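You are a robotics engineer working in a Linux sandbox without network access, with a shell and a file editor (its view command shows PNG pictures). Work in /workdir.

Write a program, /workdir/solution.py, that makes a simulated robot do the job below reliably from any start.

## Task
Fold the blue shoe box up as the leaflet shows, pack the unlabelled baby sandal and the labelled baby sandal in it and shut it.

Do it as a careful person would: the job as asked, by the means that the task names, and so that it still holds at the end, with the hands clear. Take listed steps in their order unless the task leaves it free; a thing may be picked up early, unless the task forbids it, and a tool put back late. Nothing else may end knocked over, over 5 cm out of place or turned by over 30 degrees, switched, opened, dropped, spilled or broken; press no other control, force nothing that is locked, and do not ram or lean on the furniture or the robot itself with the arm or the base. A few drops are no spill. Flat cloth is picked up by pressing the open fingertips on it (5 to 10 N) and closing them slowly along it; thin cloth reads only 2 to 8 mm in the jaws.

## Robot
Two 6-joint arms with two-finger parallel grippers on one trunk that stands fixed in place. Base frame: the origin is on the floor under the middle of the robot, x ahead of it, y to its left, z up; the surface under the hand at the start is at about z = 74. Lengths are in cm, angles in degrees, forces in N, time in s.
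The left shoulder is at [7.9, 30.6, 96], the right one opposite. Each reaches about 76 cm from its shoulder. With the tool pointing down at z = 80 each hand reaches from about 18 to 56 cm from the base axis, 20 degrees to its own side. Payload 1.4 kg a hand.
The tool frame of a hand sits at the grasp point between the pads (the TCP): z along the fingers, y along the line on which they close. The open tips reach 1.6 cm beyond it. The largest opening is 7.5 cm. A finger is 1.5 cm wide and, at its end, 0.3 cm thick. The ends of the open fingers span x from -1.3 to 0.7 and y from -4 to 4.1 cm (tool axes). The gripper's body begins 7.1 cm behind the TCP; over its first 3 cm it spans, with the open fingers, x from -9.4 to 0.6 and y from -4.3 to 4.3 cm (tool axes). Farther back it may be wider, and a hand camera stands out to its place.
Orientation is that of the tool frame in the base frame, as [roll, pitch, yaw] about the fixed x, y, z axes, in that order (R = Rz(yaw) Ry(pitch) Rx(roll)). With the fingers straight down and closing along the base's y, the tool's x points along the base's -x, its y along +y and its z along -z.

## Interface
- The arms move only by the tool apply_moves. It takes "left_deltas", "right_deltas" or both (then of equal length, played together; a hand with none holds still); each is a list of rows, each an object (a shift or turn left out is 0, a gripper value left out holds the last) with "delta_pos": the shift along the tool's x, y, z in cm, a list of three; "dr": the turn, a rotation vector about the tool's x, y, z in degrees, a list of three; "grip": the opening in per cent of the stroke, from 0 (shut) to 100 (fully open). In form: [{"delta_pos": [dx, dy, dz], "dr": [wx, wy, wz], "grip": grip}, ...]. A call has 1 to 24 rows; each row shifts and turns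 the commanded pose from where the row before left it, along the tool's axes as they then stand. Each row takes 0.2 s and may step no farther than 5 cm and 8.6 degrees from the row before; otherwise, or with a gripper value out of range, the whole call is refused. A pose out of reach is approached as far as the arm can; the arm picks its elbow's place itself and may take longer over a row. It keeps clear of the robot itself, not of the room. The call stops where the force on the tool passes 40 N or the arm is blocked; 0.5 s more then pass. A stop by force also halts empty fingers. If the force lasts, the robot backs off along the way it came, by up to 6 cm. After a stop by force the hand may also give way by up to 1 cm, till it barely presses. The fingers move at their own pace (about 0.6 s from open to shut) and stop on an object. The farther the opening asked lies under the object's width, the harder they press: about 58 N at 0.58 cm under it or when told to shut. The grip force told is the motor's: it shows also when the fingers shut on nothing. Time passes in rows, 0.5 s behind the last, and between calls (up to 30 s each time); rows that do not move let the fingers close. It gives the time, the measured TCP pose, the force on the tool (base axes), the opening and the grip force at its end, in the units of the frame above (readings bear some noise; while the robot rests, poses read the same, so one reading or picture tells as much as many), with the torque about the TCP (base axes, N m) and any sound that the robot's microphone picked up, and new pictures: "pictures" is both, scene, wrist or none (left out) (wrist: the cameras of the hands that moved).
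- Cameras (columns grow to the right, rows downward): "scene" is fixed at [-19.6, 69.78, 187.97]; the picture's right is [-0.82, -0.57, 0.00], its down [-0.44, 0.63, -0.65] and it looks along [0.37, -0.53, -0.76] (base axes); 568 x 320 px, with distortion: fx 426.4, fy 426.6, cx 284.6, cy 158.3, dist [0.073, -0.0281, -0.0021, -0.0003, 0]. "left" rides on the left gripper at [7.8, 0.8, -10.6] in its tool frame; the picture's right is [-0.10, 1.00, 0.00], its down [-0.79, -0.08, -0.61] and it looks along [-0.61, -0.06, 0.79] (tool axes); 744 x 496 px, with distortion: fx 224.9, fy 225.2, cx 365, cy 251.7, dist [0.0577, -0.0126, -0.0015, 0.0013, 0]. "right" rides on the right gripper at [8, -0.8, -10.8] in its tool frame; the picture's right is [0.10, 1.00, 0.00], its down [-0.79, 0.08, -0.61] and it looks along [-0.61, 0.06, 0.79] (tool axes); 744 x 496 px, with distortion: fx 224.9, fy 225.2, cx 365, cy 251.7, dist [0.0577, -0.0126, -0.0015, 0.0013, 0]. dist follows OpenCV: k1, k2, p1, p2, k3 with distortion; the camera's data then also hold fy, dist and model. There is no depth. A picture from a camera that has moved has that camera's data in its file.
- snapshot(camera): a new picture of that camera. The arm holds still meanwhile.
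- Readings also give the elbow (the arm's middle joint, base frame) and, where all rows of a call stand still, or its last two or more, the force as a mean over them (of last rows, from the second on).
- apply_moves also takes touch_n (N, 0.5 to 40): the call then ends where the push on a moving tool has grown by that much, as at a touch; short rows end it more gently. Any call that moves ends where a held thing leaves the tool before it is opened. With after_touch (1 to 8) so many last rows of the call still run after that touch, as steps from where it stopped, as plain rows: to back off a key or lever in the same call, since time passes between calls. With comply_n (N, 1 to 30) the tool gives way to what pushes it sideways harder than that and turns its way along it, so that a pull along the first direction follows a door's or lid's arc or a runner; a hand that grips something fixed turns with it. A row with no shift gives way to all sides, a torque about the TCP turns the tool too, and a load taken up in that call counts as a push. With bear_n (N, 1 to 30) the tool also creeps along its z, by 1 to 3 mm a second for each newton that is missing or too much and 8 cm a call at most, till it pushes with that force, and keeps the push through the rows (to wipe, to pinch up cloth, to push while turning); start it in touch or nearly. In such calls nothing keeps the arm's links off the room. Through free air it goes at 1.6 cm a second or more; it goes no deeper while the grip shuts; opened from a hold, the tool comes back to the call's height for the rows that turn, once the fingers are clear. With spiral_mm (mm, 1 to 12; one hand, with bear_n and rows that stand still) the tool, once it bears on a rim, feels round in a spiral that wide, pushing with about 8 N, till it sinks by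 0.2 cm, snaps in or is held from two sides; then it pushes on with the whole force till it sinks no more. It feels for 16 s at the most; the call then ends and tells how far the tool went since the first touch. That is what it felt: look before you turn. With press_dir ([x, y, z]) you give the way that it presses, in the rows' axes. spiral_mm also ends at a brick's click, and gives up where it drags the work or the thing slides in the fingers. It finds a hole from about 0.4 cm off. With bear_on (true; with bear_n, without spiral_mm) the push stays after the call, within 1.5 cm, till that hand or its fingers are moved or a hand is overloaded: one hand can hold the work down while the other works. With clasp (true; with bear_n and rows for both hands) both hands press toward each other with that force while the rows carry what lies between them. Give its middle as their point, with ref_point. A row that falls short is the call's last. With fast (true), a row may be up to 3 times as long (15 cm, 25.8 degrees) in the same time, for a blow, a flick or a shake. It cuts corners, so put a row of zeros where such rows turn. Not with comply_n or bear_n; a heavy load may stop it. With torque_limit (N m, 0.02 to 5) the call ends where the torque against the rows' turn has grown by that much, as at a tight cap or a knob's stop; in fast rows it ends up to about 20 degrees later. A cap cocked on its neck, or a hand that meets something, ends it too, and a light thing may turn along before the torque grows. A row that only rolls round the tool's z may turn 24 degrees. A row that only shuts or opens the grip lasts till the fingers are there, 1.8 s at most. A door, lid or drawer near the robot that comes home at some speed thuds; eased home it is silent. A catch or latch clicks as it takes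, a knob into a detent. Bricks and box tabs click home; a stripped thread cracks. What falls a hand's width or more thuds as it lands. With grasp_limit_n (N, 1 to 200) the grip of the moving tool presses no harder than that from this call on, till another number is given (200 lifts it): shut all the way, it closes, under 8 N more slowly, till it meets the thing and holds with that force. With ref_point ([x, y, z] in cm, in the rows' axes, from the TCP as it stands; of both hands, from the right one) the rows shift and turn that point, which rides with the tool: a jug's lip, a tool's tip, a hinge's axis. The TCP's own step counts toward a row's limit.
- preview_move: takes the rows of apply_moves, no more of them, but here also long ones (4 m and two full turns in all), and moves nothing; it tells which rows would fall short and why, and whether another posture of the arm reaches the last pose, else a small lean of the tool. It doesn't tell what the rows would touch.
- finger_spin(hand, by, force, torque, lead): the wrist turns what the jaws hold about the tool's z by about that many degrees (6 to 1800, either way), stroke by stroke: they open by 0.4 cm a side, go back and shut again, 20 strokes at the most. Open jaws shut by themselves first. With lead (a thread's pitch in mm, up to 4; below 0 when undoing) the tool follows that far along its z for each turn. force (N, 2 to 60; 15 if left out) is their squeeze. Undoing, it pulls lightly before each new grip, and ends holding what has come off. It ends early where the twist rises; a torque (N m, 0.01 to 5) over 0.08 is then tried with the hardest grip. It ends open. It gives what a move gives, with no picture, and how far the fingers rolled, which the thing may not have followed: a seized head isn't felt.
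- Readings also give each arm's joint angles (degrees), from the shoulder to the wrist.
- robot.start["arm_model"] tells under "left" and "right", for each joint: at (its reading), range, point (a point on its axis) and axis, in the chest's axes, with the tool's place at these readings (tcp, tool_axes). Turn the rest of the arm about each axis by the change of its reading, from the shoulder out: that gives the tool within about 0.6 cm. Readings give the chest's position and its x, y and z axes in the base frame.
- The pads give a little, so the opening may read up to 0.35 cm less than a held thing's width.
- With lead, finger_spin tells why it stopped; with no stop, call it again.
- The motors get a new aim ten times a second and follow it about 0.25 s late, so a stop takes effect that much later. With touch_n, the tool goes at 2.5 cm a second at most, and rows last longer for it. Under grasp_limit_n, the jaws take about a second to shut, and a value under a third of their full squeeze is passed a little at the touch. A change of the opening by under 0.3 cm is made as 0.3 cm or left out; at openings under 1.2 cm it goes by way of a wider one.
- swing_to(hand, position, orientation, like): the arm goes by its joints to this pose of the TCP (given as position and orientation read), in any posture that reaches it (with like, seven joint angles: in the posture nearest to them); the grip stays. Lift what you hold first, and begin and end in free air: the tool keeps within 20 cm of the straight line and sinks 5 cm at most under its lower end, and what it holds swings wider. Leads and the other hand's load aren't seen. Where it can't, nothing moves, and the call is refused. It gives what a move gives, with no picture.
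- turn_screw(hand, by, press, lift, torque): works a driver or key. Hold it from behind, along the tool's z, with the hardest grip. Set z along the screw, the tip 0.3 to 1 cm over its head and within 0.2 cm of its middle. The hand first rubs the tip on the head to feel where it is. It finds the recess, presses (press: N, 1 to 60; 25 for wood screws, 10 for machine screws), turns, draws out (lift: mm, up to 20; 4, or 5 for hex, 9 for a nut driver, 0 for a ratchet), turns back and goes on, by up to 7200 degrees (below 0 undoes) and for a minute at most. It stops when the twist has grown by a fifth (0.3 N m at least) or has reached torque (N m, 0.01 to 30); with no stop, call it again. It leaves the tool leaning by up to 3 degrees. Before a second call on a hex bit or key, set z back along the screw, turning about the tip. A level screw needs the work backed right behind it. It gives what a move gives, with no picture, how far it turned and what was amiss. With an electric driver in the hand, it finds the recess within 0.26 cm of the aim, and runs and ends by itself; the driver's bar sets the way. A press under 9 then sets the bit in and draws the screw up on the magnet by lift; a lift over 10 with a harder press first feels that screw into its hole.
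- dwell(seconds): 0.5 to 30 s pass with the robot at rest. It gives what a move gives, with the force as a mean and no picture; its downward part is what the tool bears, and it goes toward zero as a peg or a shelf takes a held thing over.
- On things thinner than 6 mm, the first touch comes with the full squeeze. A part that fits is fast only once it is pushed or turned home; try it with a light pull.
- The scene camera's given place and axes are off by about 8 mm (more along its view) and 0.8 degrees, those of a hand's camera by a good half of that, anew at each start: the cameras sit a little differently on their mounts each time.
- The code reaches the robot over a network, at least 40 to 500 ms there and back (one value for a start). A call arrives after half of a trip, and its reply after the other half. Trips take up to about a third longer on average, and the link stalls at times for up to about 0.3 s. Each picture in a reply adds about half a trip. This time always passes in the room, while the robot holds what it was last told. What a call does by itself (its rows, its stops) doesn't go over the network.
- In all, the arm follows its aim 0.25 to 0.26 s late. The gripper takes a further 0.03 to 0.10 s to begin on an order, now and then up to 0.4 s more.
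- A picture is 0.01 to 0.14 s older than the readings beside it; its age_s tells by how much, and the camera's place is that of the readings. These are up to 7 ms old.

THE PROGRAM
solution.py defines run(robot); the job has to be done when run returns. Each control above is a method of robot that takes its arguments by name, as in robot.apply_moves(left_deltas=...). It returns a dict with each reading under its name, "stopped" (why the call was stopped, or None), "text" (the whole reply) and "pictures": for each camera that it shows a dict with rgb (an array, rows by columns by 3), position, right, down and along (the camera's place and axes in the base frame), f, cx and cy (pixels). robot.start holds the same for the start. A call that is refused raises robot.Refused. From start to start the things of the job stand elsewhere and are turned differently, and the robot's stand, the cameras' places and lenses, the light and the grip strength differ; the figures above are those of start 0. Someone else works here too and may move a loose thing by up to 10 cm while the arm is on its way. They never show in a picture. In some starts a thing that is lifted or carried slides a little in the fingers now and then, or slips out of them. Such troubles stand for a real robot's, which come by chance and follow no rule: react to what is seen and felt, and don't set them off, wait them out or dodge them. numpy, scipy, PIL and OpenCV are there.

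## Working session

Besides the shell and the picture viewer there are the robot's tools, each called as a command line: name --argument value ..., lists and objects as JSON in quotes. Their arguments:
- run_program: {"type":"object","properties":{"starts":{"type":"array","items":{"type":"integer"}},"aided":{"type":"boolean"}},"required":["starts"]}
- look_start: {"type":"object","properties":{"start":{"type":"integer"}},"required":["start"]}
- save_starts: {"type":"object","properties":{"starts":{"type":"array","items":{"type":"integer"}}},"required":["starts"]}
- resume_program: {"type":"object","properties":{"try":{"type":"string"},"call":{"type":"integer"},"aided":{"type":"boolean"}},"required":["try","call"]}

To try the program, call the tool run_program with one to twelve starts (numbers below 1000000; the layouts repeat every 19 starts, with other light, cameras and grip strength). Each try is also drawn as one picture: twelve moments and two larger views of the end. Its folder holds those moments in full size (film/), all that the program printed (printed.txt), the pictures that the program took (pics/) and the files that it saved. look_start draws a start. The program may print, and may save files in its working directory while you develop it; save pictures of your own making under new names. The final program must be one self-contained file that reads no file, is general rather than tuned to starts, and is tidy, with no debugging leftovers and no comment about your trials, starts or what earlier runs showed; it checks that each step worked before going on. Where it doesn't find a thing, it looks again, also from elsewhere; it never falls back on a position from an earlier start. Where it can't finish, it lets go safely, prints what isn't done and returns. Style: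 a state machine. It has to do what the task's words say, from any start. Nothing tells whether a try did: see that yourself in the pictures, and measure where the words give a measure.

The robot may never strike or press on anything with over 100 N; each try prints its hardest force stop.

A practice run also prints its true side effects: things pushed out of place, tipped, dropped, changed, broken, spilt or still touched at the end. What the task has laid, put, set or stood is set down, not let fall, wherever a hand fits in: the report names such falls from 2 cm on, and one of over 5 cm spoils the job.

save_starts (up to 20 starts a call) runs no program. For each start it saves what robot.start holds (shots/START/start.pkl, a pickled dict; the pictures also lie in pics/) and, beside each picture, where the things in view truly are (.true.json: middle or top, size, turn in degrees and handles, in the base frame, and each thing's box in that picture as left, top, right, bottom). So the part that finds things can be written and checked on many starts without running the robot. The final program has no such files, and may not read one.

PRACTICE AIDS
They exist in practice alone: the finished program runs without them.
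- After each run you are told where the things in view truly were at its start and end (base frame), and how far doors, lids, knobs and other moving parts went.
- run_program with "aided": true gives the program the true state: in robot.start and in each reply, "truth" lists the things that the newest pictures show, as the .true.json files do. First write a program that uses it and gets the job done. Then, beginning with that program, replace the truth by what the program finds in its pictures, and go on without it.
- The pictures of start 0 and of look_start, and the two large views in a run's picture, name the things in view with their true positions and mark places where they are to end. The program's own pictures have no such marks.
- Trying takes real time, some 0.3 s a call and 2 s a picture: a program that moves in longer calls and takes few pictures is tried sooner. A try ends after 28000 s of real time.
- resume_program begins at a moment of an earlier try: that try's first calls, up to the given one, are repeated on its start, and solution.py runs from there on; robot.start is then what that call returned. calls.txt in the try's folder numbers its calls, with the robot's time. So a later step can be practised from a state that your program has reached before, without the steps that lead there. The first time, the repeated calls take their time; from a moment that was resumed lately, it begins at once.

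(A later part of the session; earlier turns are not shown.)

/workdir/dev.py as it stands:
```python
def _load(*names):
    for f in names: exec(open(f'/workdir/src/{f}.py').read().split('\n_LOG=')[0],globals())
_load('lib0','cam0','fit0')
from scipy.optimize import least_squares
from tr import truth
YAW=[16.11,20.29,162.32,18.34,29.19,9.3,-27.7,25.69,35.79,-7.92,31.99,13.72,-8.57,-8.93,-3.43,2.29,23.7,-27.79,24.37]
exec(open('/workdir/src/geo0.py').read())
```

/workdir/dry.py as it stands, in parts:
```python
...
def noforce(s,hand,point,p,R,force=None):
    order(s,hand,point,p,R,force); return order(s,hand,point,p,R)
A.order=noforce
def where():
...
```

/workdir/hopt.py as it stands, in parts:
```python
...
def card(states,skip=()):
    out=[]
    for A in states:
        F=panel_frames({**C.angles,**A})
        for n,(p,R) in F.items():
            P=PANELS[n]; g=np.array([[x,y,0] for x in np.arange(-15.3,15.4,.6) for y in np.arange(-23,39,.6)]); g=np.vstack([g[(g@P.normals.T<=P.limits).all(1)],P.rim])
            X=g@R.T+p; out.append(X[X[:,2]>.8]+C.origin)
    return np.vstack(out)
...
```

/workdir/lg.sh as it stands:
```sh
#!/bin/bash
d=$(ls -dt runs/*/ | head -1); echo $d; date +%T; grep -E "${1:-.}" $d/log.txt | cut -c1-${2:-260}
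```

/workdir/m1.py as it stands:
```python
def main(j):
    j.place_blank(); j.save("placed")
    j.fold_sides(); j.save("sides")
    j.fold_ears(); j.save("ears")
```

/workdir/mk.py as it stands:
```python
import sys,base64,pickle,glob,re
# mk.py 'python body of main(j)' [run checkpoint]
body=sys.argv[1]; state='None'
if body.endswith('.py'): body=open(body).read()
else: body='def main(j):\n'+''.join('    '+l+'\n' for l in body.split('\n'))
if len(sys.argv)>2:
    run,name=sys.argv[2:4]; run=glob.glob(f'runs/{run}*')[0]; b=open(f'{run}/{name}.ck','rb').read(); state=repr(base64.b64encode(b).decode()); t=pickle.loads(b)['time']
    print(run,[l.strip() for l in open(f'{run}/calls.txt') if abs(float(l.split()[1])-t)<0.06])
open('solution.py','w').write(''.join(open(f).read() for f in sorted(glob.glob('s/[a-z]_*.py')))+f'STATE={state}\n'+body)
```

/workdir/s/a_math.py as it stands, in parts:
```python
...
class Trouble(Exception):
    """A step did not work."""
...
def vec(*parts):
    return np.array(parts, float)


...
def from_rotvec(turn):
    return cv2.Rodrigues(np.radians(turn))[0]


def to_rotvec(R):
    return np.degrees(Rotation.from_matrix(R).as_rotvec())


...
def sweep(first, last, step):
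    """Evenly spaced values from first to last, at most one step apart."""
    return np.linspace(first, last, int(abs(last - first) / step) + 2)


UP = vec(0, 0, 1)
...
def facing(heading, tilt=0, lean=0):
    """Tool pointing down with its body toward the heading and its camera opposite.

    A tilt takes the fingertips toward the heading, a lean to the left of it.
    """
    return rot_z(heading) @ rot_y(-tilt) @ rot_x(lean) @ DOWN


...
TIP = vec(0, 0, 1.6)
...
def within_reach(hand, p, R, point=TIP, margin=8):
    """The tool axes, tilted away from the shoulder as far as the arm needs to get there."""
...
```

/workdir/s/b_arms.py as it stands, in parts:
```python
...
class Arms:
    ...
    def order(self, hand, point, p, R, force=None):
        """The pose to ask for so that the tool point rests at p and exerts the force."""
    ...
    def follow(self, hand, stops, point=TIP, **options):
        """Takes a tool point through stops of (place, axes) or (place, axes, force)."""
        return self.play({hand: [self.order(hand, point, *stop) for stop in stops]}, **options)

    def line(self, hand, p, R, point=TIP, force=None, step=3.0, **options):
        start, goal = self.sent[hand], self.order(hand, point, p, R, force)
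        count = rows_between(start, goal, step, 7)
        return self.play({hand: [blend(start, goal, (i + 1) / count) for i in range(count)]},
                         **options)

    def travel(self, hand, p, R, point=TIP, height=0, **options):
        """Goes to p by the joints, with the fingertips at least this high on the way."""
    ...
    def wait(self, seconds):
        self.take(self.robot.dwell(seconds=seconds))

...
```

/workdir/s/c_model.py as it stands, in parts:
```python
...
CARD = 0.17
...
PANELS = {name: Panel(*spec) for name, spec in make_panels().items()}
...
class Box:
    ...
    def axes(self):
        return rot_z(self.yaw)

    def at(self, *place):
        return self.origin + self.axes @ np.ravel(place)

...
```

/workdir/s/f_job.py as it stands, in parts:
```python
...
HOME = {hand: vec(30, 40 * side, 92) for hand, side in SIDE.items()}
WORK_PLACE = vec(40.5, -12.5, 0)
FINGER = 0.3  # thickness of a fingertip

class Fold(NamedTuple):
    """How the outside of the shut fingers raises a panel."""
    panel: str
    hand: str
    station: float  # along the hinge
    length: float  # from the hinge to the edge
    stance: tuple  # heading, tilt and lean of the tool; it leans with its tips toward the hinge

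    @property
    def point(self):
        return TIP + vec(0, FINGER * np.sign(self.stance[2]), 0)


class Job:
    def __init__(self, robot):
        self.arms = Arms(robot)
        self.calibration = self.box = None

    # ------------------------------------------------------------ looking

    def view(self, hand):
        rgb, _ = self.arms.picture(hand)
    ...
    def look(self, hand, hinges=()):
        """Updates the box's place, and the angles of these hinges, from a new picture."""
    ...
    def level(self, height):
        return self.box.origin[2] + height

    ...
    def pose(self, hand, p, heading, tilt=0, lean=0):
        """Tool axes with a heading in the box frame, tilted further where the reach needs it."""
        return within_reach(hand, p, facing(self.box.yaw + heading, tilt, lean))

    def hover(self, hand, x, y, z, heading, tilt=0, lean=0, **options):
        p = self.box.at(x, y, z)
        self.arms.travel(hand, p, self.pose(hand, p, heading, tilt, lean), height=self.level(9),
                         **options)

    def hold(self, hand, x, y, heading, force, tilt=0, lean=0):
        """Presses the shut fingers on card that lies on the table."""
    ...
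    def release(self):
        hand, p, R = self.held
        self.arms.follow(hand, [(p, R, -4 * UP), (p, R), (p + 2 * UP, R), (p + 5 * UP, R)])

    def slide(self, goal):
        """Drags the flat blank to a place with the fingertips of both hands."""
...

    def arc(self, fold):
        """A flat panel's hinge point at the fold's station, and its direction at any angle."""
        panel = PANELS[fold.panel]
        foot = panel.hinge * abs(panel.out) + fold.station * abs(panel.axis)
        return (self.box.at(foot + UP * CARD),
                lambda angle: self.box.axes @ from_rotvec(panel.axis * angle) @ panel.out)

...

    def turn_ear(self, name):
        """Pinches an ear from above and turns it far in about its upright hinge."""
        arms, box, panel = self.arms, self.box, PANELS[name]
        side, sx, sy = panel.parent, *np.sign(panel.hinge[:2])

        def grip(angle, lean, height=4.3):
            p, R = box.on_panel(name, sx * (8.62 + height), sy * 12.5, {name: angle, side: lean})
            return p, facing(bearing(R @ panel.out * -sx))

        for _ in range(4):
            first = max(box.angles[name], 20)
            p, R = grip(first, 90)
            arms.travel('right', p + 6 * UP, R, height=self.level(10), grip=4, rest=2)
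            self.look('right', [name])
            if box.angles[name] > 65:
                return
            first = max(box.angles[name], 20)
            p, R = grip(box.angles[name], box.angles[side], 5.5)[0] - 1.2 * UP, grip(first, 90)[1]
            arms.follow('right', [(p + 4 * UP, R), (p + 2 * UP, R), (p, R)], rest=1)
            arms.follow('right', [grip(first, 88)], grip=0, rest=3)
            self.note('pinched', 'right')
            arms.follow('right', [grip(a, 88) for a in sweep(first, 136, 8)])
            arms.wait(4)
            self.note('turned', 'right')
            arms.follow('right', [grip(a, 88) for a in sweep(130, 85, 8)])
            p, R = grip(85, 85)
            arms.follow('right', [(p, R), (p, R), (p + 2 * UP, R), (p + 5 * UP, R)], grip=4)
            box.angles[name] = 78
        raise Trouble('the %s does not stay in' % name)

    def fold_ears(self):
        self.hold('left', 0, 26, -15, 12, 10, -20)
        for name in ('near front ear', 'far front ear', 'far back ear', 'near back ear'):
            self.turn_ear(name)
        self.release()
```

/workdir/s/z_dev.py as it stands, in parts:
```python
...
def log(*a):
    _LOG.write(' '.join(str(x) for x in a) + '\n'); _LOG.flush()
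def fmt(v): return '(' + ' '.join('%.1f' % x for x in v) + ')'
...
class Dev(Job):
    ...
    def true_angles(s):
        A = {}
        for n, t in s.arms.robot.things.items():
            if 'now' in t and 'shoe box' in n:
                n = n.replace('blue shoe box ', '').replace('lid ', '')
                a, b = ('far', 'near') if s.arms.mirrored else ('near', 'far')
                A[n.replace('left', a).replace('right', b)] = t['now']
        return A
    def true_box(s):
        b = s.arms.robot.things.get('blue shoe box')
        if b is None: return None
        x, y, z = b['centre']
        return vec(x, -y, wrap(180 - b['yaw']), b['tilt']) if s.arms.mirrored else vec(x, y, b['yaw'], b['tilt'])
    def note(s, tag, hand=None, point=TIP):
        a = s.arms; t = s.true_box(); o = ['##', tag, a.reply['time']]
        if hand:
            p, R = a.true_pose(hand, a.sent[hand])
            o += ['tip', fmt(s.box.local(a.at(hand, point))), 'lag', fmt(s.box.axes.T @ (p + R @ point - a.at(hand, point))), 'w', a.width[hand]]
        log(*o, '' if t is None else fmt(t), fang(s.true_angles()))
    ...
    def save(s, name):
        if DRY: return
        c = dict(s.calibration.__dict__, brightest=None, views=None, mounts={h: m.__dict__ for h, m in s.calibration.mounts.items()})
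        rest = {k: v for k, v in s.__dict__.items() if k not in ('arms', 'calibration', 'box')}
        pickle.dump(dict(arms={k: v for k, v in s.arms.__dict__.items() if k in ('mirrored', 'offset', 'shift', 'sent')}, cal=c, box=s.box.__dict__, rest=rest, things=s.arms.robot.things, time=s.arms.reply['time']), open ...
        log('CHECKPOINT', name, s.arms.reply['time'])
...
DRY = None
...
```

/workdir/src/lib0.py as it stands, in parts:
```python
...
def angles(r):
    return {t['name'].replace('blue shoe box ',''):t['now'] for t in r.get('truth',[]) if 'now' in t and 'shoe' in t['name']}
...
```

```bash
cd /workdir; for r in 018 019 020; do echo "== $r"; grep -h '##' runs/${r}_start15/log.txt runs/${r}_start15/printed.txt | cut -c1-150 | head -28; done
```

```text
== 018
## press 47.1 tip (-4.0 3.2 0.1) lag (-3.7 6.8 -5.6) (36.0 -11.9 74.1 2.0 0.0)  
## front o8 f6 s0 in 55.1 tip (15.5 -6.2 -0.1) lag (-5.7 -0.2 -0.9) (36.0 -11.9 74.1 2.0 0.0)  
##   24 56.5 tip (15.3 -6.2 1.7) lag (-5.7 -0.2 0.0) (36.0 -11.9 74.1 2.0 0.0) RS=15 
##   56 58.0 tip (8.6 -6.7 3.7) lag (-0.2 0.2 0.3) (35.9 -11.9 74.1 2.0 0.0)  
## front o8 f9 s0 in 66.2 tip (15.3 -6.1 -0.1) lag (-8.0 -0.6 -0.8) (35.8 -11.9 74.1 2.0 0.0)  
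##   24 67.5 tip (14.7 -6.3 1.6) lag (-7.7 -0.3 -0.1) (35.5 -12.0 74.1 1.0 0.0) RS=15 
##   56 69.1 tip (13.1 -6.6 4.1) lag (-6.4 -0.1 -0.8) (35.3 -12.0 74.1 0.0 0.0) RS=40 
##   to 70 71.9 tip (10.8 -6.1 4.9) lag (-0.0 0.1 0.2) (35.3 -12.0 74.1 0.0 0.0) RS=16 
##   to 90 73.7 tip (8.8 -6.3 5.3) lag (0.1 0.3 0.2) (35.3 -12.0 74.1 0.0 0.0) RS=16 
##   to 70 75.5 tip (10.8 -6.1 5.1) lag (0.0 0.1 -0.1) (35.3 -12.0 74.1 0.0 0.0) RS=16 
##   to 50 77.2 tip (12.4 -6.1 4.1) lag (-0.1 0.1 -0.1) (35.3 -12.0 74.1 0.0 0.0) RS=16 
##   to 30 79.0 tip (13.4 -6.0 2.6) lag (0.1 0.0 -0.1) (35.3 -12.0 74.1 0.0 0.0) RS=16 
##   to 10 80.8 tip (13.9 -6.0 1.1) lag (0.2 -0.0 -0.4) (35.3 -12.0 74.1 0.0 0.0) RS=10 
## ear o5 f4 s0 in 88.3 tip (-10.7 -14.0 0.1) lag (0.0 0.7 0.1) (35.3 -12.0 74.1 0.0 0.0) RS=13 
##   24 89.6 tip (-10.8 -13.0 2.5) lag (0.2 0.2 0.2) (35.3 -12.0 74.1 0.0 0.0) RS=13 
##   56 91.2 tip (-10.6 -11.3 4.9) lag (0.1 -0.0 -0.0) (35.3 -12.0 74.1 0.0 0.0) RS=13 
## ear o-5 f4 s0 in 97.4 tip (-10.9 -13.5 1.7) lag (0.1 0.1 -1.3) (35.3 -12.0 74.1 0.0 0.0) RS=13 
##   24 98.8 tip (-10.8 -13.0 4.0) lag (0.0 0.0 -1.2) (35.3 -12.0 74.1 0.0 0.0) RS=13 
##   56 100.4 tip (-10.6 -11.5 6.2) lag (-0.0 -0.1 -1.3) (35.3 -12.0 74.1 0.0 0.0) RS=13 
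## ear o5 f7 s0 in 107.1 tip (-10.7 -12.2 1.9) lag (0.0 -0.0 -1.4) (35.3 -12.0 74.1 0.0 0.0) RS=13 
##   24 108.5 tip (-10.7 -11.8 4.0) lag (0.1 -0.1 -1.2) (35.3 -12.0 74.1 0.0 0.0) RS=13 
##   56 110.1 tip (-10.6 -10.8 6.0) lag (0.2 -0.1 -1.2) (35.3 -12.0 74.1 0.0 0.0) RS=13 
== 019
## pad3 5 2 in [15.2 -6.2 -0.2] up [10.6 -6.4  0.8] [0.0] [36.0, -11.9, 74.1]
## pad8 5 2 in [15.2 -5.9 -0.1] up [10.4 -6.4  1.1] [1.1] [36.0, -11.9, 74.1]
## pad14 5 2 in [15.2 -5.9  0.1] up [15.  -5.9  1.6] [13.4, 13.4, 13.4] [35.9, -11.9, 74.1]
## outer8 5 2 in [15.2 -5.8  0.1] up [15.  -5.9  1.6] [13.4, 13.4, 13.4] [35.9, -11.9, 74.1]
## outer16 5 2 in [15.2 -6.2 -0.1] up [11.  -6.4  1.6] [0.0] [35.9, -11.9, 74.1]
## front4 5 2 in [15.5 -6.  -0. ] up [11.6 -6.7  1.5] [0.0] [35.9, -11.9, 74.1]
## front10 5 2 in [15.5 -6.  -0.1] up [15.3 -6.   1.8] [16.1, 16.1, 16.2] [35.9, -11.9, 74.1]
## front18 5 2 in [15.7 -6.2 -0.1] up [15.2 -6.2  1.8] [21.7, 21.8, 21.8] [35.8, -11.9, 74.1]
## pad3 8 2 in [14.9 -6.1 -0.2] up [14.2 -6.1  2. ] [28.1, 28.1, 28.1] [35.7, -12.0, 74.1]
## pad8 8 2 in [14.7 -6.   0. ] up [13.9 -6.   2.1] [32.9, 32.9, 33.0] [35.6, -12.0, 74.1]
## pad14 8 2 in [14.4 -6.1  0.1] up [13.4 -6.1  2.2] [36.6, 37.5, 39.9] [35.6, -12.0, 74.1]
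## outer8 8 2 in [14.7 -6.   0.3] up [13.4 -6.   2.5] [43.0, 43.1, 43.2] [35.6, -12.1, 74.1]
## outer16 8 2 in [14.8 -6.2  0.4] up [13.3 -6.2  2.4] [48.0, 48.7, 48.7] [35.5, -12.1, 74.1]
## front4 8 2 in [14.4 -6.2  0.9] up [12.4 -6.2  2.7] [59.1, 64.0, 67.1] [35.5, -12.1, 74.1]
## front10 8 2 in [14.1 -6.1  0.9] up [ 9.7 -6.6  1.8] [85.5, 85.6, 85.9] [35.5, -12.1, 74.1]
## front18 8 2 in [11.1 -6.4 -0.2] up [ 9.2 -6.7  0.5] [97.8, 98.0, 98.0] [35.5, -12.1, 74.1]
## pad3 5 5 in [16.4 -6.3  0.2] up [15.3 -6.6  1.9] [106.1, 106.1, 106.1] [35.1, -12.2, 74.1]
## pad8 5 5 in [16.2 -6.  -0. ] up [15.1 -6.3  1.8] [110.1, 112.8, 117.3] [34.8, -12.3, 74.1]
## pad14 5 5 in [15.7 -6.2 -0. ] up [13.3 -6.4  1.9] [127.2, 128.1, 129.1] [34.6, -12.3, 74.1]
## outer8 5 5 in [14.9 -6.2  0. ] up [10.6 -6.5  2. ] [76.6, 76.6, 76.6] [34.6, -12.3, 74.1]
## outer16 5 5 in [14.7 -6.5 -0.2] up [10.6 -6.3  1.4] [82.2, 82.2, 82.2] [34.7, -12.3, 74.1]
## front4 5 5 in [14.7 -6.3 -0.1] up [10.5 -6.7  1.8] [76.6, 76.6, 76.6] [34.7, -12.3, 74.1]
## front10 5 5 in [14.6 -6.3 -0.1] up [10.6 -6.6  1.4] [79.9, 80.0, 80.0] [34.7, -12.3, 74.1]
## front18 5 5 in [14.4 -6.5 -0.3] up [10.7 -6.8  1. ] [87.3, 87.3, 87.4] [34.7, -12.3, 74.1]
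== 020
## 16 56.4 tip (15.0 -6.4 1.4) lag (-6.9 -0.1 -0.1) (35.8 -11.9 74.1 2.0 0.0) RS=12 
## 45 58.2 tip (9.1 -6.6 3.3) lag (-0.5 0.2 0.2) (35.7 -11.9 74.1 1.0 0.0) RS=2 
## 16 65.3 tip (15.2 -5.9 1.5) lag (-7.0 -0.6 -0.3) (35.6 -12.0 74.1 1.0 0.0) RS=16 
## 45 67.1 tip (13.7 -6.0 4.3) lag (-5.1 -0.4 -0.8) (35.6 -12.0 74.1 1.0 0.0) RS=43 
## off 69.1 tip (16.7 -6.0 1.6) lag (-0.0 0.0 -0.5) (35.6 -12.0 74.1 1.0 0.0) RS=17 
## to 70 72.7 tip (12.1 -5.9 5.0) lag (-2.9 -0.2 -0.5) (35.5 -12.0 74.1 1.0 0.0) RS=64 
##    back 33.2 [33.1]
## to 90 81.7 tip (10.2 -5.9 5.6) lag (-2.9 -0.3 -0.9) (35.5 -12.0 74.1 1.0 0.0) RS=81 
##    back 41.8 [41.7]
## to 110 91.2 tip (7.8 -6.0 5.0) lag (-2.1 -0.2 -0.5) (35.5 -12.0 74.1 0.0 0.0) RS=105 
##    back 57.2 [57.2, 57.0, 56.6]
## to 130 142.6 tip (6.1 -6.1 4.1) lag (-1.9 -0.1 -0.4) (35.5 -12.0 74.1 0.0 0.0) RS=126 
##    back 70.8 [70.7]
## to 150 153.1 tip (5.9 -5.8 2.9) lag (-2.7 -0.4 -0.8) (35.5 -12.0 74.1 0.0 0.0) RS=136 
##    back 79.9 [79.8, 79.7, 79.4]
## to 170 205.8 tip (6.7 -5.6 2.1) lag (-3.6 -0.6 -1.4) (35.5 -12.0 74.1 0.0 0.0) RBE=-2 RFE=-2 RS=137 
##    back 88.6 [88.5]
```

```bash
cd /workdir; cat > m2.py <<'E'
def main(j):
    a=j.arms; box=j.box
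    j.slide(vec(42.6,-12.5,0)); j.look('right'); j.save('p42')
    j.hold('left',5,2,-15,20,3,-22)
    T=[((90,0,-8),0),((90,15,-8),0),((90,15,-4),0),((90,15,0),0),((90,0,4),0),((115,12,0),0),((115,20,-6),0),((130,14,0),0),((130,22,0),0),((130,22,-6),0),
       ((90,15,-3),7.5),((105,15,-3),7.5),((120,12,-3),7.5),((120,22,-3),7.5),((135,15,-3),7.5),((135,25,-3),7.5)]
    for stance,w in T:
      for N in (4,6):
        L=6.7; name='near side'; f=Fold(name,'right',0,L,stance)
        pt=TIP+vec(.6 if stance[1] else 0,w/2 if w else -.3,0)
        hinge,way=j.arc(f); out=way(0); R=j.pose('right',hinge+8*out,*f.stance)
        edge=hinge+out*L; o=[]
        a.travel('right',edge+.9*out+3*UP,R,pt,grip=w,height=j.level(9) if stance==T[0][0] else 0)
        a.follow('right',[(edge+.9*out+1.5*UP,R),(edge+.9*out,R),(edge+.9*out,R,-6*UP)],pt,rest=2)
        if not DRY: z=a.at('right',pt)[2]-edge[2]; edge=edge+z*UP; hinge=hinge+z*UP; o.append('z%.2f'%z)
        down=3.5
        a.follow('right',[(edge+.9*out,R,-down*UP),(edge+.4*out,R,-down*UP-1.5*out),(edge,R,-down*UP-3*out),(edge,R,-down*UP-4.5*out),(edge,R,-down*UP-4.5*out),(edge,R,-down*UP-N*out)],pt,rest=1)
        p0=a.at('right',pt); o.append('%.2f %.2f|'%((p0-edge)@out,p0[2]-edge[2]))
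        for X in ((0,4,7),(10,13,16)):
            a.follow('right',[(hinge+way(x)*L,R,-N*out) for x in X],pt); p=a.at('right',pt); A=j.true_angles()[name]
            o.append('%.2f/%.2f/%.2f'%((p-p0)@out,p[2]-edge[2],L*np.sin(np.radians(A))))
            if (p-p0)@out<-1.2: break
        a.follow('right',[(hinge+way(12)*L,R,-2*out),(hinge+way(12)*(L+.3),R),(hinge+way(12)*(L+.8)+1*UP,R)],pt)
        t=j.true_box(); log('##',stance,w,N,*o,fmt(t[:3]),j.true_angles()[name])
        if 't0' in dir(): box.origin[:2]+=t[:2]-t0[:2]; box.yaw+=t[2]-t0[2]
        t0=t
E
python3 mk.py m2.py 028 placed; python3 dry.py 15 2>&1 | sort | uniq -c | head -30
```

```text
runs/028_start15 ['30 62.4 s apply_moves']
      4  | hands 0.9 ('cam', 'f2up', 0)
      2  | hands 0.9 ('cam', 'f2up', 2)
      2  | hands 1.0 ('cam', 'f2up', 0)
      1 dry ok 199 calls 276 s
```

```bash
cd /workdir; sed -i "s/j.hold('left',5,2,-15,20,3,-22)/j.hold('left',6.5,2,-15,20,3,-22)/" m2.py; python3 mk.py m2.py 028 placed; python3 dry.py 15 2>&1 | sort | uniq -c | head -30
```

```text
runs/028_start15 ['30 62.4 s apply_moves']
      1 dry ok 199 calls 276 s
```

resume_program --try "028_start15" --call 30 --aided true

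```text
start 15: the program ran to its end; ended at 372 s after 197 calls; force stops 0; side effects: bx box is still touched; picture: runs/029_start15/film.png
truly, at the start (base frame, cm): blue shoe box middle [36.0, -11.9, 74.1], turned 2.0 degrees; unlabelled baby sandal middle [31.0, 37.4, 76.6], turned -78.0 degrees; blue shoe box inside top [36.0, -11.7, 74.2], turned 2.0 degrees; labelled baby sandal middle [30.4, -47.1, 76.6], turned 114.0 degrees; folded child t-shirt middle [35.1, 60.8, 79.1], turned -90.0 degrees; blue shoe box lid flap middle [34.5, 23.9, 74.1], turned to 0.0 degrees (shut 90.0, open 0.0); folded child t-shirt middle [35.3, 61.5, 77.1], turned -89.0 degrees; folded child t-shirt middle [34.1, 60.9, 75.0], turned -91.0 degrees; tape dispenser middle [-7.0, -73.0, 99.6], turned -160.0 degrees; blue shoe box lid middle [35.0, 12.5, 74.1], turned to -0.0 degrees (shut 90.0, open 0.0); blue shoe box left lid wing middle [24.1, 12.4, 74.1], turned to -0.0 degrees (shut 90.0, open 0.0); blue shoe box inner wall middle [36.8, -31.4, 74.1], turned to -0.0 degrees (shut 90.0, open 0.0); blue shoe box left front ear middle [24.5, -24.1, 74.1], turned to -0.0 degrees (shut 90.0, open 0.0); blue shoe box wall top middle [36.6, -27.9, 74.1], turned to -0.0 degrees (shut 90.0, open 0.0); blue shoe box right lid wing middle [45.8, 13.3, 74.1], turned to 0.0 degrees (shut 90.0, open 0.0); blue shoe box front wall middle [36.5, -24.3, 74.1], turned to -0.0 degrees (shut 90.0, open 0.0)
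truly, at the end (base frame, cm): blue shoe box middle [42.5, -12.0, 74.1], turned 1.0 degrees; unlabelled baby sandal middle [31.0, 37.4, 76.6], turned -78.0 degrees; blue shoe box inside top [42.5, -11.8, 74.2], turned 1.0 degrees; labelled baby sandal middle [30.4, -47.1, 76.6], turned 114.0 degrees; blue shoe box left side middle [30.6, -12.2, 74.1], turned to -0.0 degrees (shut 90.0, open 0.0); blue shoe box right side middle [54.5, -11.8, 74.1], turned to 0.3 degrees (shut 90.0, open 0.0); blue shoe box right back ear middle [54.3, -0.1, 74.1], turned to 0.2 degrees (shut 90.0, open 0.0); blue shoe box left back ear middle [30.4, -0.5, 74.1], turned to 0.1 degrees (shut 90.0, open 0.0); blue shoe box back wall middle [42.3, 0.4, 74.1], turned to 0.1 degrees (shut 90.0, open 0.0); blue shoe box left front ear middle [30.8, -23.9, 74.2], turned to 0.5 degrees (shut 90.0, open 0.0); blue shoe box right front ear middle [54.7, -23.5, 74.2], turned to 0.3 degrees (shut 90.0, open 0.0); blue shoe box front wall middle [42.7, -24.4, 74.1], turned to 0.1 degrees (shut 90.0, open 0.0); leaflet middle [70.5, -8.8, 87.3], turned -92.0 degrees; blue shoe box right lid wing middle [53.0, 13.0, 74.1], turned to 0.2 degrees (shut 90.0, open 0.0); blue shoe box lid middle [42.1, 12.4, 74.1], turned to -0.1 degrees (shut 90.0, open 0.0); blue shoe box left lid wing middle [31.3, 12.6, 74.1], turned to 0.1 degrees (shut 90.0, open 0.0)
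truly, parts that move: blue shoe box lid flap turns from 90 (shut) to 0 (open) degrees: 0 at the start, 0 to 0.2 on the way, 0.2 at the end; blue shoe box lid turns from 90 (shut) to 0 (open) degrees: -0 at the start, -0.1 to -0 on the way, -0.1 at the end; blue shoe box left lid wing turns from 90 (shut) to 0 (open) degrees: -0 at the start, -0 to 0.1 on the way, 0.1 at the end; blue shoe box inner wall turns from 90 (shut) to 0 (open) degrees: -0 at the start, -0 to -0 on the way, -0 at the end; blue shoe box left front ear turns from 90 (shut) to 0 (open) degrees: -0 at the start, -0 to 0.7 on the way, 0.5 at the end; blue shoe box wall top turns from 90 (shut) to 0 (open) degrees: -0 at the start, -0 to 0.3 on the way, 0.1 at the end; blue shoe box right lid wing turns from 90 (shut) to 0 (open) degrees: 0 at the start, 0 to 0.2 on the way, 0.2 at the end; blue shoe box front wall turns from 90 (shut) to 0 (open) degrees: -0 at the start, -0 to 0.3 on the way, 0.1 at the end
```

```bash
cd /workdir; ./lg.sh . 220 | head -60
```

```text
runs/029_start15/
01:18:05
## slid 68.0 tip (0.7 22.2 0.1) lag (0.8 -0.0 -0.5) w 0.0 (41.9 -12.2 1.0 0.0) 
## slid 68.0 tip (-0.9 -11.9 0.4) lag (1.9 0.1 -0.5) w 0.0 (41.9 -12.2 1.0 0.0) 
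look 4 r 70.3 (190, 0.7) off (-0.4 -0.4 -1.2) box (42.2 -12.4 1.3) err (0.3 -0.2 0.3)  | dA 
CHECKPOINT p42 70.3
## (90, 0, -8) 0 4 z-0.15 -1.43 0.23| -0.93/1.21/-0.00 -1.15/2.33/-0.00 (41.9 -12.2 1.0) -0.0
## (90, 0, -8) 0 6 z-0.17 -3.11 0.74| -0.46/1.65/-0.00 -0.73/2.70/-0.00 (41.9 -12.2 1.0) -0.0
## (90, 15, -8) 0 4 z-0.21 -2.11 0.62| -0.72/1.69/-0.00 -0.88/2.62/-0.00 (41.9 -12.2 1.0) -0.0
## (90, 15, -8) 0 6 z-0.22 -3.47 1.29| -0.68/2.24/-0.00 -0.98/3.28/-0.00 (41.9 -12.2 1.0) -0.0
## (90, 15, -4) 0 4 z-0.19 -2.28 0.40| -0.63/1.47/-0.00 -0.75/2.56/-0.00 (41.9 -12.2 1.0) -0.0
## (90, 15, -4) 0 6 z-0.18 -3.65 1.15| -0.75/2.12/-0.00 -0.87/3.15/-0.00 (41.9 -12.2 1.0) -0.0
## (90, 15, 0) 0 4 z-0.16 -2.56 0.37| -0.37/1.39/0.00 -0.63/2.43/0.00 (41.9 -12.1 1.0) 0.0
## (90, 15, 0) 0 6 z-0.16 -3.94 0.70| -0.64/1.76/-0.00 -0.85/2.92/-0.00 (42.0 -12.1 1.0) -0.0
## (90, 0, 4) 0 4 z-0.08 -0.34 -0.00| -0.03/0.52/0.47 -1.61/1.91/-0.00 (42.0 -12.1 1.0) -0.0
## (90, 0, 4) 0 6 z-0.09 -0.41 0.03| -0.07/0.58/0.53 -2.20/1.79/0.00 (42.0 -12.1 1.0) 0.0
## (115, 12, 0) 0 4 z-0.18 -0.41 0.05| -0.31/0.60/0.13 -2.57/2.29/0.13 (42.0 -12.1 1.0) 1.1
## (115, 12, 0) 0 6 z-0.17 -0.47 0.03| -0.09/0.61/0.60 -3.25/2.70/0.00 (42.1 -12.1 1.0) 0.0
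## (115, 20, -6) 0 4 z-0.13 -2.46 0.66| -0.62/1.68/-0.00 -0.74/2.65/-0.00 (42.1 -12.1 1.0) -0.0
## (115, 20, -6) 0 6 z-0.13 -4.07 1.09| -0.75/2.24/-0.00 -0.72/3.33/-0.00 (42.1 -12.1 1.0) -0.0
## (130, 14, 0) 0 4 z-0.15 -0.31 0.04| -1.36/1.22/0.11 (42.1 -12.1 1.0) 0.9
## (130, 14, 0) 0 6 z-0.13 -0.43 0.02| -0.07/0.67/0.58 -3.67/2.71/0.06 (42.2 -12.1 1.0) 0.5
## (130, 22, 0) 0 4 z-0.03 -0.31 0.01| -2.02/1.18/-0.00 (42.2 -12.1 1.0) -0.0
## (130, 22, 0) 0 6 z-0.03 -0.39 0.04| -0.05/0.63/0.57 -3.97/2.67/0.01 (42.2 -12.1 1.0) 0.1
## (130, 22, -6) 0 4 z-0.07 -2.74 0.42| -0.44/1.44/-0.00 -0.56/2.46/-0.00 (42.2 -12.1 1.0) -0.0
## (130, 22, -6) 0 6 z-0.07 -4.32 0.93| -0.58/2.06/0.00 -0.72/3.01/0.00 (42.2 -12.1 1.0) 0.0
## (90, 15, -3) 7.5 4 z-0.05 -0.44 0.01| -0.05/0.54/0.46 -2.22/2.02/0.07 (42.3 -12.1 1.0) 0.6
## (90, 15, -3) 7.5 6 z-0.03 -0.51 0.02| -0.02/0.47/0.49 -0.13/1.38/1.35 (42.3 -12.0 1.0) -0.0
## (105, 15, -3) 7.5 4 z-0.03 -0.44 -0.01| -0.06/0.56/0.49 -2.42/2.03/0.08 (42.4 -12.0 1.0) 0.7
## (105, 15, -3) 7.5 6 z-0.04 -0.47 0.02| -0.07/0.48/0.46 -0.15/1.46/1.42 (42.4 -12.0 1.0) 0.1
## (120, 12, -3) 7.5 4 z-0.05 -0.39 0.01| -0.03/0.48/0.43 -2.17/2.15/0.05 (42.4 -12.0 1.0) 0.4
## (120, 12, -3) 7.5 6 z-0.06 -0.47 0.03| -0.03/0.57/0.54 -0.16/1.50/1.42 (42.4 -12.0 1.0) -0.0
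## (120, 22, -3) 7.5 4 z0.02 -0.40 0.00| -0.03/0.41/0.39 -2.26/2.04/0.01 (42.4 -12.0 1.0) 0.1
## (120, 22, -3) 7.5 6 z0.00 -0.52 0.01| -0.01/0.48/0.43 -0.16/1.41/1.36 (42.5 -12.0 1.0) -0.0
## (135, 15, -3) 7.5 4 z-0.06 -0.29 0.02| -0.04/0.42/0.36 -2.36/2.14/0.04 (42.5 -12.0 1.0) 0.3
## (135, 15, -3) 7.5 6 z-0.05 -0.34 0.02| -0.05/0.50/0.49 -0.20/1.41/1.36 (42.5 -12.0 1.0) -0.0
## (135, 25, -3) 7.5 4 z0.06 -0.35 0.03| 0.00/0.49/0.44 -2.42/1.86/0.07 (42.5 -12.0 1.0) 0.6
## (135, 25, -3) 7.5 6 z0.06 -0.42 0.01| -0.04/0.51/0.54 -0.15/1.40/1.40 (42.5 -12.0 1.0) -0.0
```

```bash
cd /workdir; python3 - <<'E'
s=open('s/f_job.py').read()
a=s.index('class Fold'); b=s.index('class Job')
s=s[:a]+'''class Fold(NamedTuple):
    """How a finger's pad raises a panel, with the other finger ahead of it over the card."""
    panel: str
    hand: str
    length: float  # from the hinge to the edge
    heading: float
    lean: float  # takes the fingertips toward the hinge
    stations: tuple  # along the hinge, for prying and for creasing

    def pad(self, opening=7.5):
        return TIP - np.sign(self.lean) * vec(0, opening / 2, 0)


'''+s[b:]
a=s.index('    def arc('); b=s.index('    def turn_ear')
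s=s[:a]+'''    def arc(self, name, station):
        """A point on the hinge of a panel, and the panel's direction at any angle."""
        panel = PANELS[name]
        foot = panel.hinge * abs(panel.out) + station * abs(panel.axis)
        return (self.box.at(foot + UP * CARD),
                lambda angle: self.box.axes @ from_rotvec(panel.axis * angle) @ panel.out)

    def pry(self, fold, R, push, top=32):
        """Carries the edge of a flat panel up by friction, so that it stays ajar."""
        arms, hand, pad = self.arms, fold.hand, fold.pad()
        hinge, way = self.arc(fold.panel, fold.stations[0])
        out = way(0)
        start = hinge + out * (fold.length + 0.9)
        arms.travel(hand, start + 3 * UP, R, pad, self.level(9), grip=7.5)
        arms.follow(hand, [(start + 1.5 * UP, R), (start, R), (start, R, -6 * UP)], pad, rest=2)
        sunk = (start - arms.at(hand, pad))[2]
        bear = -3.5 * UP if sunk < 0.9 else 0 * UP
        hinge = hinge - UP * min(sunk, 0.9)
        edge = hinge + out * fold.length
        arms.follow(hand, [(edge + out * gap, R, bear - out * force) for gap, force in
                           ((0.9, 0), (0.4, 1.5), (0, 3), (0, 4.5), (0, 4.5), (0, push))], pad, rest=1)
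        self.note('pushed %.2f' % sunk, hand, pad)
        arms.follow(hand, [(hinge + way(a) * fold.length, R, way(a + 90) * a / top - way(a) * push)
                           for a in sweep(0, top, 4.5)], pad)
        self.note('pried', hand, pad)
        carried = np.linalg.norm(arms.at(hand, pad) - hinge) > fold.length - 1.8
        arms.follow(hand, [(hinge + way(a) * (fold.length + gap), R, -way(a) * force)
                           for a, gap, force in ((top - 3, 0, push / 2), (top - 8, 0, 1),
                                                 (top - 12, 1.5, 0))], pad)
        return carried

    def crease(self, fold, R, first):
        """Gets under a panel that is ajar and folds it far over, so that it stays upright."""
        arms, hand, length = self.arms, fold.hand, fold.length
        hinge, way = self.arc(fold.panel, fold.stations[1])

        def place(angle):
            if angle > 90:
                return hinge + way(angle) * (length - 2.2)
            return hinge + way(angle) * length - UP * min(2.2, length * way(angle)[2] * 0.8)

        def stop(angle):
            return place(angle), R, -way(0) * 2.5 if angle < 90 else way(angle + 90) * 2.5

        start, middle = place(first) + way(0) * 1.5, max(first + 10, 55)
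        arms.line(hand, start + UP * 2.5, R, fold.pad(), grip=7.5)
        arms.follow(hand, [(start + UP, R), (start, R), (start, R), (place(first), R)]
                    + [stop(a) for a in sweep(first, middle, 6)], fold.pad())
        self.note('half', hand, fold.pad())
        arms.follow(hand, [stop(a) for a in sweep(middle + 5, 140, 9)], fold.pad(3), grip=3)
        arms.wait(4)
        self.note('creased', hand, fold.pad(3))
        arms.follow(hand, [(place(a), R) for a in (125, 110, 95, 80, 66)]
                    + [(place(66) + UP * z, R) for z in (2, 5)], fold.pad(3))

    def stand_up(self, fold):
        """Folds a panel that lies on the table till it stays upright."""
        arms, box, hand = self.arms, self.box, fold.hand
        for attempt in range(8):
            hinge, way = self.arc(fold.panel, fold.stations[0])
            R = facing(box.yaw + fold.heading, 0, fold.lean)
            above = hinge + way(0) * (fold.length - 3) + 11 * UP
            arms.travel(hand, above, within_reach(hand, above, R), grip=7.5, rest=2)
            self.look(hand, [fold.panel])
            angle, R = box.angles[fold.panel], facing(box.yaw + fold.heading, 0, fold.lean)
            if angle > 68:
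                return
            if angle > 6 or self.pry(fold, R, 7.5 + attempt % 3):
                self.crease(fold, R, max(angle, 9))
        raise Trouble('the %s does not stay up' % fold.panel)

    def fold_sides(self):
        self.hold('left', 5.5, 6, -15, 22, 3, -22)
        self.stand_up(Fold('near side', 'right', 6.7, 90, -3, (-4, -6.5)))
        self.release()
        self.hover('right', 5, -18, 11, 0)
        self.hold('left', -4.5, 6, -10, 22, 24, -22)
        self.stand_up(Fold('far side', 'right', 6.7, -90, -3, (-4, -6.5)))
        self.release()

'''+s[b:]
s=s.replace("vec(40.5, -12.5, 0)","vec(37.5, -12.5, 0)")
open('s/f_job.py','w').write(s)
d=open('dry.py').read()
d=d.replace("order(s,hand,point,p,R,force); return order(s,hand,point,p,R)","order(s,hand,point,p,R,force)\n    return order(s,hand,point,p,R,force*np.array([1,1,0]) if os.environ.get('SLIP') and force is not None else None)")
open('dry.py','w').write(d)
E
python3 mk.py m1.py 024 placed; python3 dry.py 15 2>&1 | head -30; echo SLIP; SLIP=1 python3 dry.py 15 2>&1 | head
```

```text
runs/024_start15 ['25 54.0 s apply_moves']
hold:737 < fold_sides:863 | body x=17.0
hold:738 < fold_sides:863 | body x=16.9
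dry ok 71 calls 158 s
SLIP
Traceback (most recent call last):
  File "/workdir/dry.py", line 68, in <module>
    try: G['run'](m); print('dry ok',m.n,'calls',round(m.t),'s')
         ~~~~~~~~^^^
  File "/workdir/solution.py", line 991, in run
    try: main(j)
         ~~~~^^^
  File "/workdir/solution.py", line 997, in main
    j.place_blank(); j.save("placed")
    ~~~~~~~~~~~~~^^
```

```bash
cd /workdir; sed -i "s/self.hold('left', -4.5, 6, -10, 22, 24, -22)/self.hold('left', -3.5, 6, -10, 22, 22, -22)/" s/f_job.py; cat > m1.py <<'E'
def main(j):
    j.fold_sides(); j.save("sides")
    j.fold_ears(); j.save("ears")
E
python3 mk.py m1.py 024 placed; python3 dry.py 15 2>&1 | head -30; echo SLIP; SLIP=1 python3 dry.py 15 2>&1 | head -20
```

```text
runs/024_start15 ['25 54.0 s apply_moves']
crease:836 < stand_up:855 < fold_sides:864 | hands 0.8 ('plate', 'cam', 9)
crease:839 < stand_up:855 < fold_sides:864 | hands 1.2 ('phi', 'cam', 0)
dry ok 67 calls 151 s
SLIP
dry ok 57 calls 125 s
```

```bash
cd /workdir; sed -i "s/self.hold('left', -3.5, 6, -10, 22, 22, -22)/self.hold('left', -3.5, 7, -10, 22, 22, -22)/" s/f_job.py; python3 mk.py m1.py 024 placed; python3 dry.py 15 2>&1 | head -30
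```

```text
runs/024_start15 ['25 54.0 s apply_moves']
crease:836 < stand_up:855 < fold_sides:864 | hands 1.0 ('plate', 'cam', 9)
dry ok 67 calls 151 s
```

resume_program --try "024_start15" --call 25 --aided true

```text
start 15: the program ran to its end; ended at 154 s after 58 calls; force stops 0; side effects: bx box is still touched; picture: runs/030_start15/film.png
truly, at the start (base frame, cm): blue shoe box middle [36.0, -11.9, 74.1], turned 2.0 degrees; unlabelled baby sandal middle [31.0, 37.4, 76.6], turned -78.0 degrees; blue shoe box inside top [36.0, -11.7, 74.2], turned 2.0 degrees; labelled baby sandal middle [30.4, -47.1, 76.6], turned 114.0 degrees; folded child t-shirt middle [35.1, 60.8, 79.1], turned -90.0 degrees; blue shoe box lid flap middle [34.5, 23.9, 74.1], turned to 0.0 degrees (shut 90.0, open 0.0); folded child t-shirt middle [35.3, 61.5, 77.1], turned -89.0 degrees; folded child t-shirt middle [34.1, 60.9, 75.0], turned -91.0 degrees; tape dispenser middle [-7.0, -73.0, 99.6], turned -160.0 degrees; blue shoe box lid middle [35.0, 12.5, 74.1], turned to -0.0 degrees (shut 90.0, open 0.0); blue shoe box left lid wing middle [24.1, 12.4, 74.1], turned to -0.0 degrees (shut 90.0, open 0.0); blue shoe box inner wall middle [36.8, -31.4, 74.1], turned to -0.0 degrees (shut 90.0, open 0.0); blue shoe box left front ear middle [24.5, -24.1, 74.1], turned to -0.0 degrees (shut 90.0, open 0.0); blue shoe box wall top middle [36.6, -27.9, 74.1], turned to -0.0 degrees (shut 90.0, open 0.0); blue shoe box right lid wing middle [45.8, 13.3, 74.1], turned to 0.0 degrees (shut 90.0, open 0.0); blue shoe box front wall middle [36.5, -24.3, 74.1], turned to -0.0 degrees (shut 90.0, open 0.0)
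truly, at the end (base frame, cm): blue shoe box middle [42.1, -14.0, 74.1], turned 22.0 degrees; unlabelled baby sandal middle [31.0, 37.4, 76.6], turned -78.0 degrees; blue shoe box inside top [42.1, -13.8, 74.2], turned 22.0 degrees; labelled baby sandal middle [30.4, -47.1, 76.6], turned 114.0 degrees; blue shoe box left side middle [31.0, -18.4, 74.1], turned to -0.0 degrees (shut 90.0, open 0.0); blue shoe box right back ear middle [48.9, 1.3, 74.1], turned to 0.2 degrees (shut 90.0, open 0.0); blue shoe box back wall middle [37.5, -2.4, 74.1], turned to 0.1 degrees (shut 90.0, open 0.0); blue shoe box right side middle [53.2, -9.5, 74.1], turned to 0.3 degrees (shut 90.0, open 0.0); blue shoe box left front ear middle [35.4, -29.3, 74.1], turned to 0.2 degrees (shut 90.0, open 0.0); blue shoe box left back ear middle [26.7, -7.5, 74.1], turned to 0.4 degrees (shut 90.0, open 0.0); blue shoe box front wall middle [46.7, -25.5, 74.1], turned to 0.2 degrees (shut 90.0, open 0.0); blue shoe box wall top middle [48.0, -28.8, 74.1], turned to -0.1 degrees (shut 90.0, open 0.0); blue shoe box right lid wing middle [43.0, 13.1, 74.1], turned to 0.1 degrees (shut 90.0, open 0.0); blue shoe box lid middle [33.1, 8.7, 74.1], turned to -0.1 degrees (shut 90.0, open 0.0); blue shoe box right front ear middle [57.5, -20.4, 74.2], turned to 0.4 degrees (shut 90.0, open 0.0); blue shoe box inner wall middle [49.4, -32.2, 74.1], turned to -0.1 degrees (shut 90.0, open 0.0)
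truly, parts that move: blue shoe box lid flap turns from 90 (shut) to 0 (open) degrees: 0 at the start, 0 to 0.1 on the way, 0.1 at the end; blue shoe box lid turns from 90 (shut) to 0 (open) degrees: -0 at the start, -0.1 to -0 on the way, -0.1 at the end; blue shoe box left lid wing turns from 90 (shut) to 0 (open) degrees: -0 at the start, -0 to 0.1 on the way, 0.1 at the end; blue shoe box inner wall turns from 90 (shut) to 0 (open) degrees: -0 at the start, -0.1 to -0 on the way, -0.1 at the end; blue shoe box left front ear turns from 90 (shut) to 0 (open) degrees: -0 at the start, -0 to 0.2 on the way, 0.2 at the end; blue shoe box wall top turns from 90 (shut) to 0 (open) degrees: -0 at the start, -0.1 to 0.2 on the way, -0.1 at the end; blue shoe box right lid wing turns from 90 (shut) to 0 (open) degrees: 0 at the start, 0 to 0.1 on the way, 0.1 at the end; blue shoe box front wall turns from 90 (shut) to 0 (open) degrees: -0 at the start, -0 to 0.2 on the way, 0.2 at the end
```

```bash
cd /workdir; ./lg.sh . 200 | head -60
```

```text
runs/030_start15/
01:27:00
look 3 r 62.3 (136, 0.5) off (0.1 -1.1 -2.1) box (38.3 -12.6 1.6) err (0.4 -0.2 0.6)  | dA 
## pushed 0.03 68.1 tip (-14.9 -3.8 0.1) lag (5.3 2.0 0.4) w 7.5 (38.0 -12.5 2.0 0.0) 
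## pried 70.7 tip (-9.5 -1.9 3.8) lag (0.3 -0.3 0.2) w 7.44 (38.1 -12.5 3.0 0.0) 
look 4 r 73.8 (131, 0.51) off (0.1 -1.2 -2.1) box (38.5 -12.8 2.4) err (0.4 -0.3 -0.6)  | dA 
## pushed 0.02 79.6 tip (-14.7 -4.2 0.1) lag (6.0 2.6 0.7) w 7.5 (38.4 -12.7 4.0 0.0) 
## pried 82.1 tip (-8.8 -1.9 3.8) lag (0.4 -0.1 0.4) w 7.44 (38.5 -12.7 4.0 0.0) 
look 5 r 85.3 (128, 0.51) off (0.2 -1.2 -2.0) box (38.9 -13.0 4.4) err (0.4 -0.3 0.4)  | dA 
## pushed 0.06 91.3 tip (-14.6 -4.1 0.1) lag (7.0 2.7 1.0) w 7.5 (38.8 -12.8 6.0 0.0) 
## pried 93.8 tip (-7.8 -1.8 4.1) lag (0.2 -0.1 0.2) w 7.44 (39.2 -13.1 8.0 0.0) 
look 6 r 97.0 (126, 0.48) off (0.2 -1.4 -2.0) box (39.6 -13.3 7.9) err (0.4 -0.2 -0.1)  | dA 
## pushed 0.08 102.8 tip (-14.8 -4.0 0.1) lag (5.9 1.9 0.6) w 7.5 (39.4 -13.2 9.0 0.0) 
## pried 105.4 tip (-8.8 -2.3 4.0) lag (0.3 -0.2 0.2) w 7.44 (39.5 -13.2 10.0 0.0) 
look 7 r 108.5 (122, 0.5) off (0.3 -1.6 -1.9) box (39.9 -13.3 9.8) err (0.4 -0.1 -0.2)  | dA 
## pushed 0.12 114.4 tip (-14.8 -3.8 0.1) lag (7.1 1.8 0.9) w 7.5 (39.7 -13.3 10.0 0.0) 
## pried 117.0 tip (-7.8 -2.3 4.1) lag (0.1 -0.1 0.2) w 7.44 (40.2 -13.5 13.0 0.0) 
look 8 r 120.1 (134, 0.49) off (0.3 -1.7 -1.8) box (40.6 -13.6 12.6) err (0.4 -0.1 -0.4)  | dA 
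## pushed 0.12 126.1 tip (-14.4 -4.3 0.0) lag (7.9 2.1 1.4) w 7.5 (40.6 -13.6 15.0 0.0) 
## pried 128.7 tip (-6.9 -2.4 4.3) lag (0.1 0.0 0.3) w 7.44 (41.5 -13.9 19.0 0.0) 
look 9 r 131.9 (134, 0.31) off (0.6 -1.8 -1.1) box (41.6 -13.7 19.0) err (0.1 0.2 0.0)  | dA 
## pushed 0.17 137.9 tip (-14.8 -3.7 0.0) lag (6.7 0.7 0.9) w 7.5 (41.6 -13.9 19.0 0.0) 
## pried 140.4 tip (-8.1 -3.2 4.2) lag (0.1 -0.1 0.2) w 7.44 (41.7 -13.9 20.0 0.0) 
look 10 r 143.6 (133, 0.4) off (0.4 -2.1 -1.5) box (42.1 -14.0 20.2) err (0.4 -0.1 0.2)  | dA 
## pushed 0.19 149.3 tip (-14.6 -3.8 0.0) lag (7.7 0.6 1.2) w 7.5 (42.0 -13.9 21.0 0.0) 
## pried 152.0 tip (-7.5 -3.3 4.1) lag (0.4 -0.0 0.4) w 7.44 (42.1 -14.0 22.0 0.0) 
!! EXC Traceback (most recent call last):
  File "solution.py", line 991, in run
    try: main(j)
         ~~~~^^^
  File "solution.py", line 997, in main
    j.fold_sides(); j.save("sides")
    ~~~~~~~~~~~~^^
  File "solution.py", line 860, in fold_sides
    self.stand_up(Fold('near side', 'right', 6.7, 90, -3, (-4, -6.5)))
    ~~~~~~~~~~~~~^^^^^^^^^^^^^^^^^^^^^^^^^^^^^^^^^^^^^^^^^^^^^^^^^^^^^
  File "solution.py", line 856, in stand_up
    raise Trouble('the %s does not stay up' % fold.panel)
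<run_path>.Trouble: the near side does not stay up
```

```bash
cd /workdir; cat > m2.py <<'E'
def main(j):
    a=j.arms; box=j.box
    j.hold('left',6.5,2,-15,24,3,-22)
    T=[((90,0,-3),6,16),((90,0,-3),8,16),((90,15,-3),6,16),((90,15,-3),8,16),((100,25,-3),6,16),((90,-15,-3),6,16),((80,-15,-3),6,16),((90,15,-7),6,16),((105,15,-3),5,16),((105,15,-3),7,16),((105,15,-3),6,34)]
    for stance,N,top in T:
        L=6.7; name='near side'; w=7.5
        pt=TIP+vec(.6*np.sign(stance[1]),w/2,0)
        hinge,way=j.arc(name,0); out=way(0); R=facing(box.yaw+stance[0],*stance[1:])
        edge=hinge+out*L; o=[]
        a.travel('right',edge+.9*out+3*UP,R,pt,grip=w,height=j.level(9) if N==T[0][1] and stance==T[0][0] else 0)
        a.follow('right',[(edge+.9*out+1.5*UP,R),(edge+.9*out,R),(edge+.9*out,R,-6*UP)],pt,rest=2)
        if not DRY: z=a.at('right',pt)[2]-edge[2]; edge=edge+z*UP; hinge=hinge+z*UP; o.append('z%.2f'%z)
        down=3.5
        a.follow('right',[(edge+.9*out,R,-down*UP),(edge+.4*out,R,-down*UP-1.5*out),(edge,R,-down*UP-3*out),(edge,R,-down*UP-4.5*out),(edge,R,-down*UP-4.5*out),(edge,R,-down*UP-N*out)],pt,rest=1)
        p0=a.at('right',pt); o.append('%.2f %.2f rot%s|'%((p0-edge)@out,p0[2]-edge[2],fmt(box.axes.T@to_rotvec(a.axes('right')@R.T))))
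        for x in np.arange(4,top+1,3):
            a.follow('right',[(hinge+way(x)*L,R,-N*out)],pt); p=a.at('right',pt); A=j.true_angles()[name]; d=box.axes.T@(p-p0)
            o.append('%.1f:%.2f/%.2f/%.2f'%(A,d[0]-L*(1-np.cos(np.radians(A))),d[1],p[2]-edge[2]-L*np.sin(np.radians(A))))
            if A<.5*x-3: break
        a.follow('right',[(hinge+way(x*.8)*L,R,-2*out),(hinge+way(12)*(L+.3),R),(hinge+way(12)*(L+.8)+1*UP,R)],pt)
        t=j.true_box(); log('##',stance,N,*o,fmt(t[:3]),j.true_angles()[name])
        if 't0' in dir(): box.origin[:2]+=t[:2]-t0[:2]; box.yaw+=t[2]-t0[2]
        t0=t
E
python3 mk.py m2.py 024 placed; python3 dry.py 15 2>&1 | sort | uniq -c | head
```

```text
runs/024_start15 ['25 54.0 s apply_moves']
      6  | body x=17.0
      1  | hands 0.3 ('cam', 'f2up', 0)
      1  | hands 0.4 ('cam', 'f2up', 1)
      1  | hands 0.6 ('cam', 'phi', 2)
      1  | hands 0.7 ('cam', 'f2up', 2)
      2  | hands 0.8 ('cam', 'f2up', 0)
      2  | hands 0.9 ('cam', 'f2up', 0)
      2  | hands 1.0 ('cam', 'f2up', 0)
      1  | hands 1.0 ('cam', 'phi', 0)
      2  | hands 1.1 ('cam', 'f2up', 2)
```

```bash
cd /workdir; sed -i "s/j.hold('left',6.5,2,-15,24,3,-22)/j.hold('left',6.5,4,-15,24,3,-22)/; s/j.arc(name,0)/j.arc(name,-1.5 if stance[1]>=0 else -3.5)/; s/((80,-15,-3),6,16),//" m2.py; python3 mk.py m2.py 028 placed; python3 dry.py 15 2>&1 | sort | uniq -c | head
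```

```text
runs/028_start15 ['30 62.4 s apply_moves']
      1 dry ok 63 calls 82 s
```

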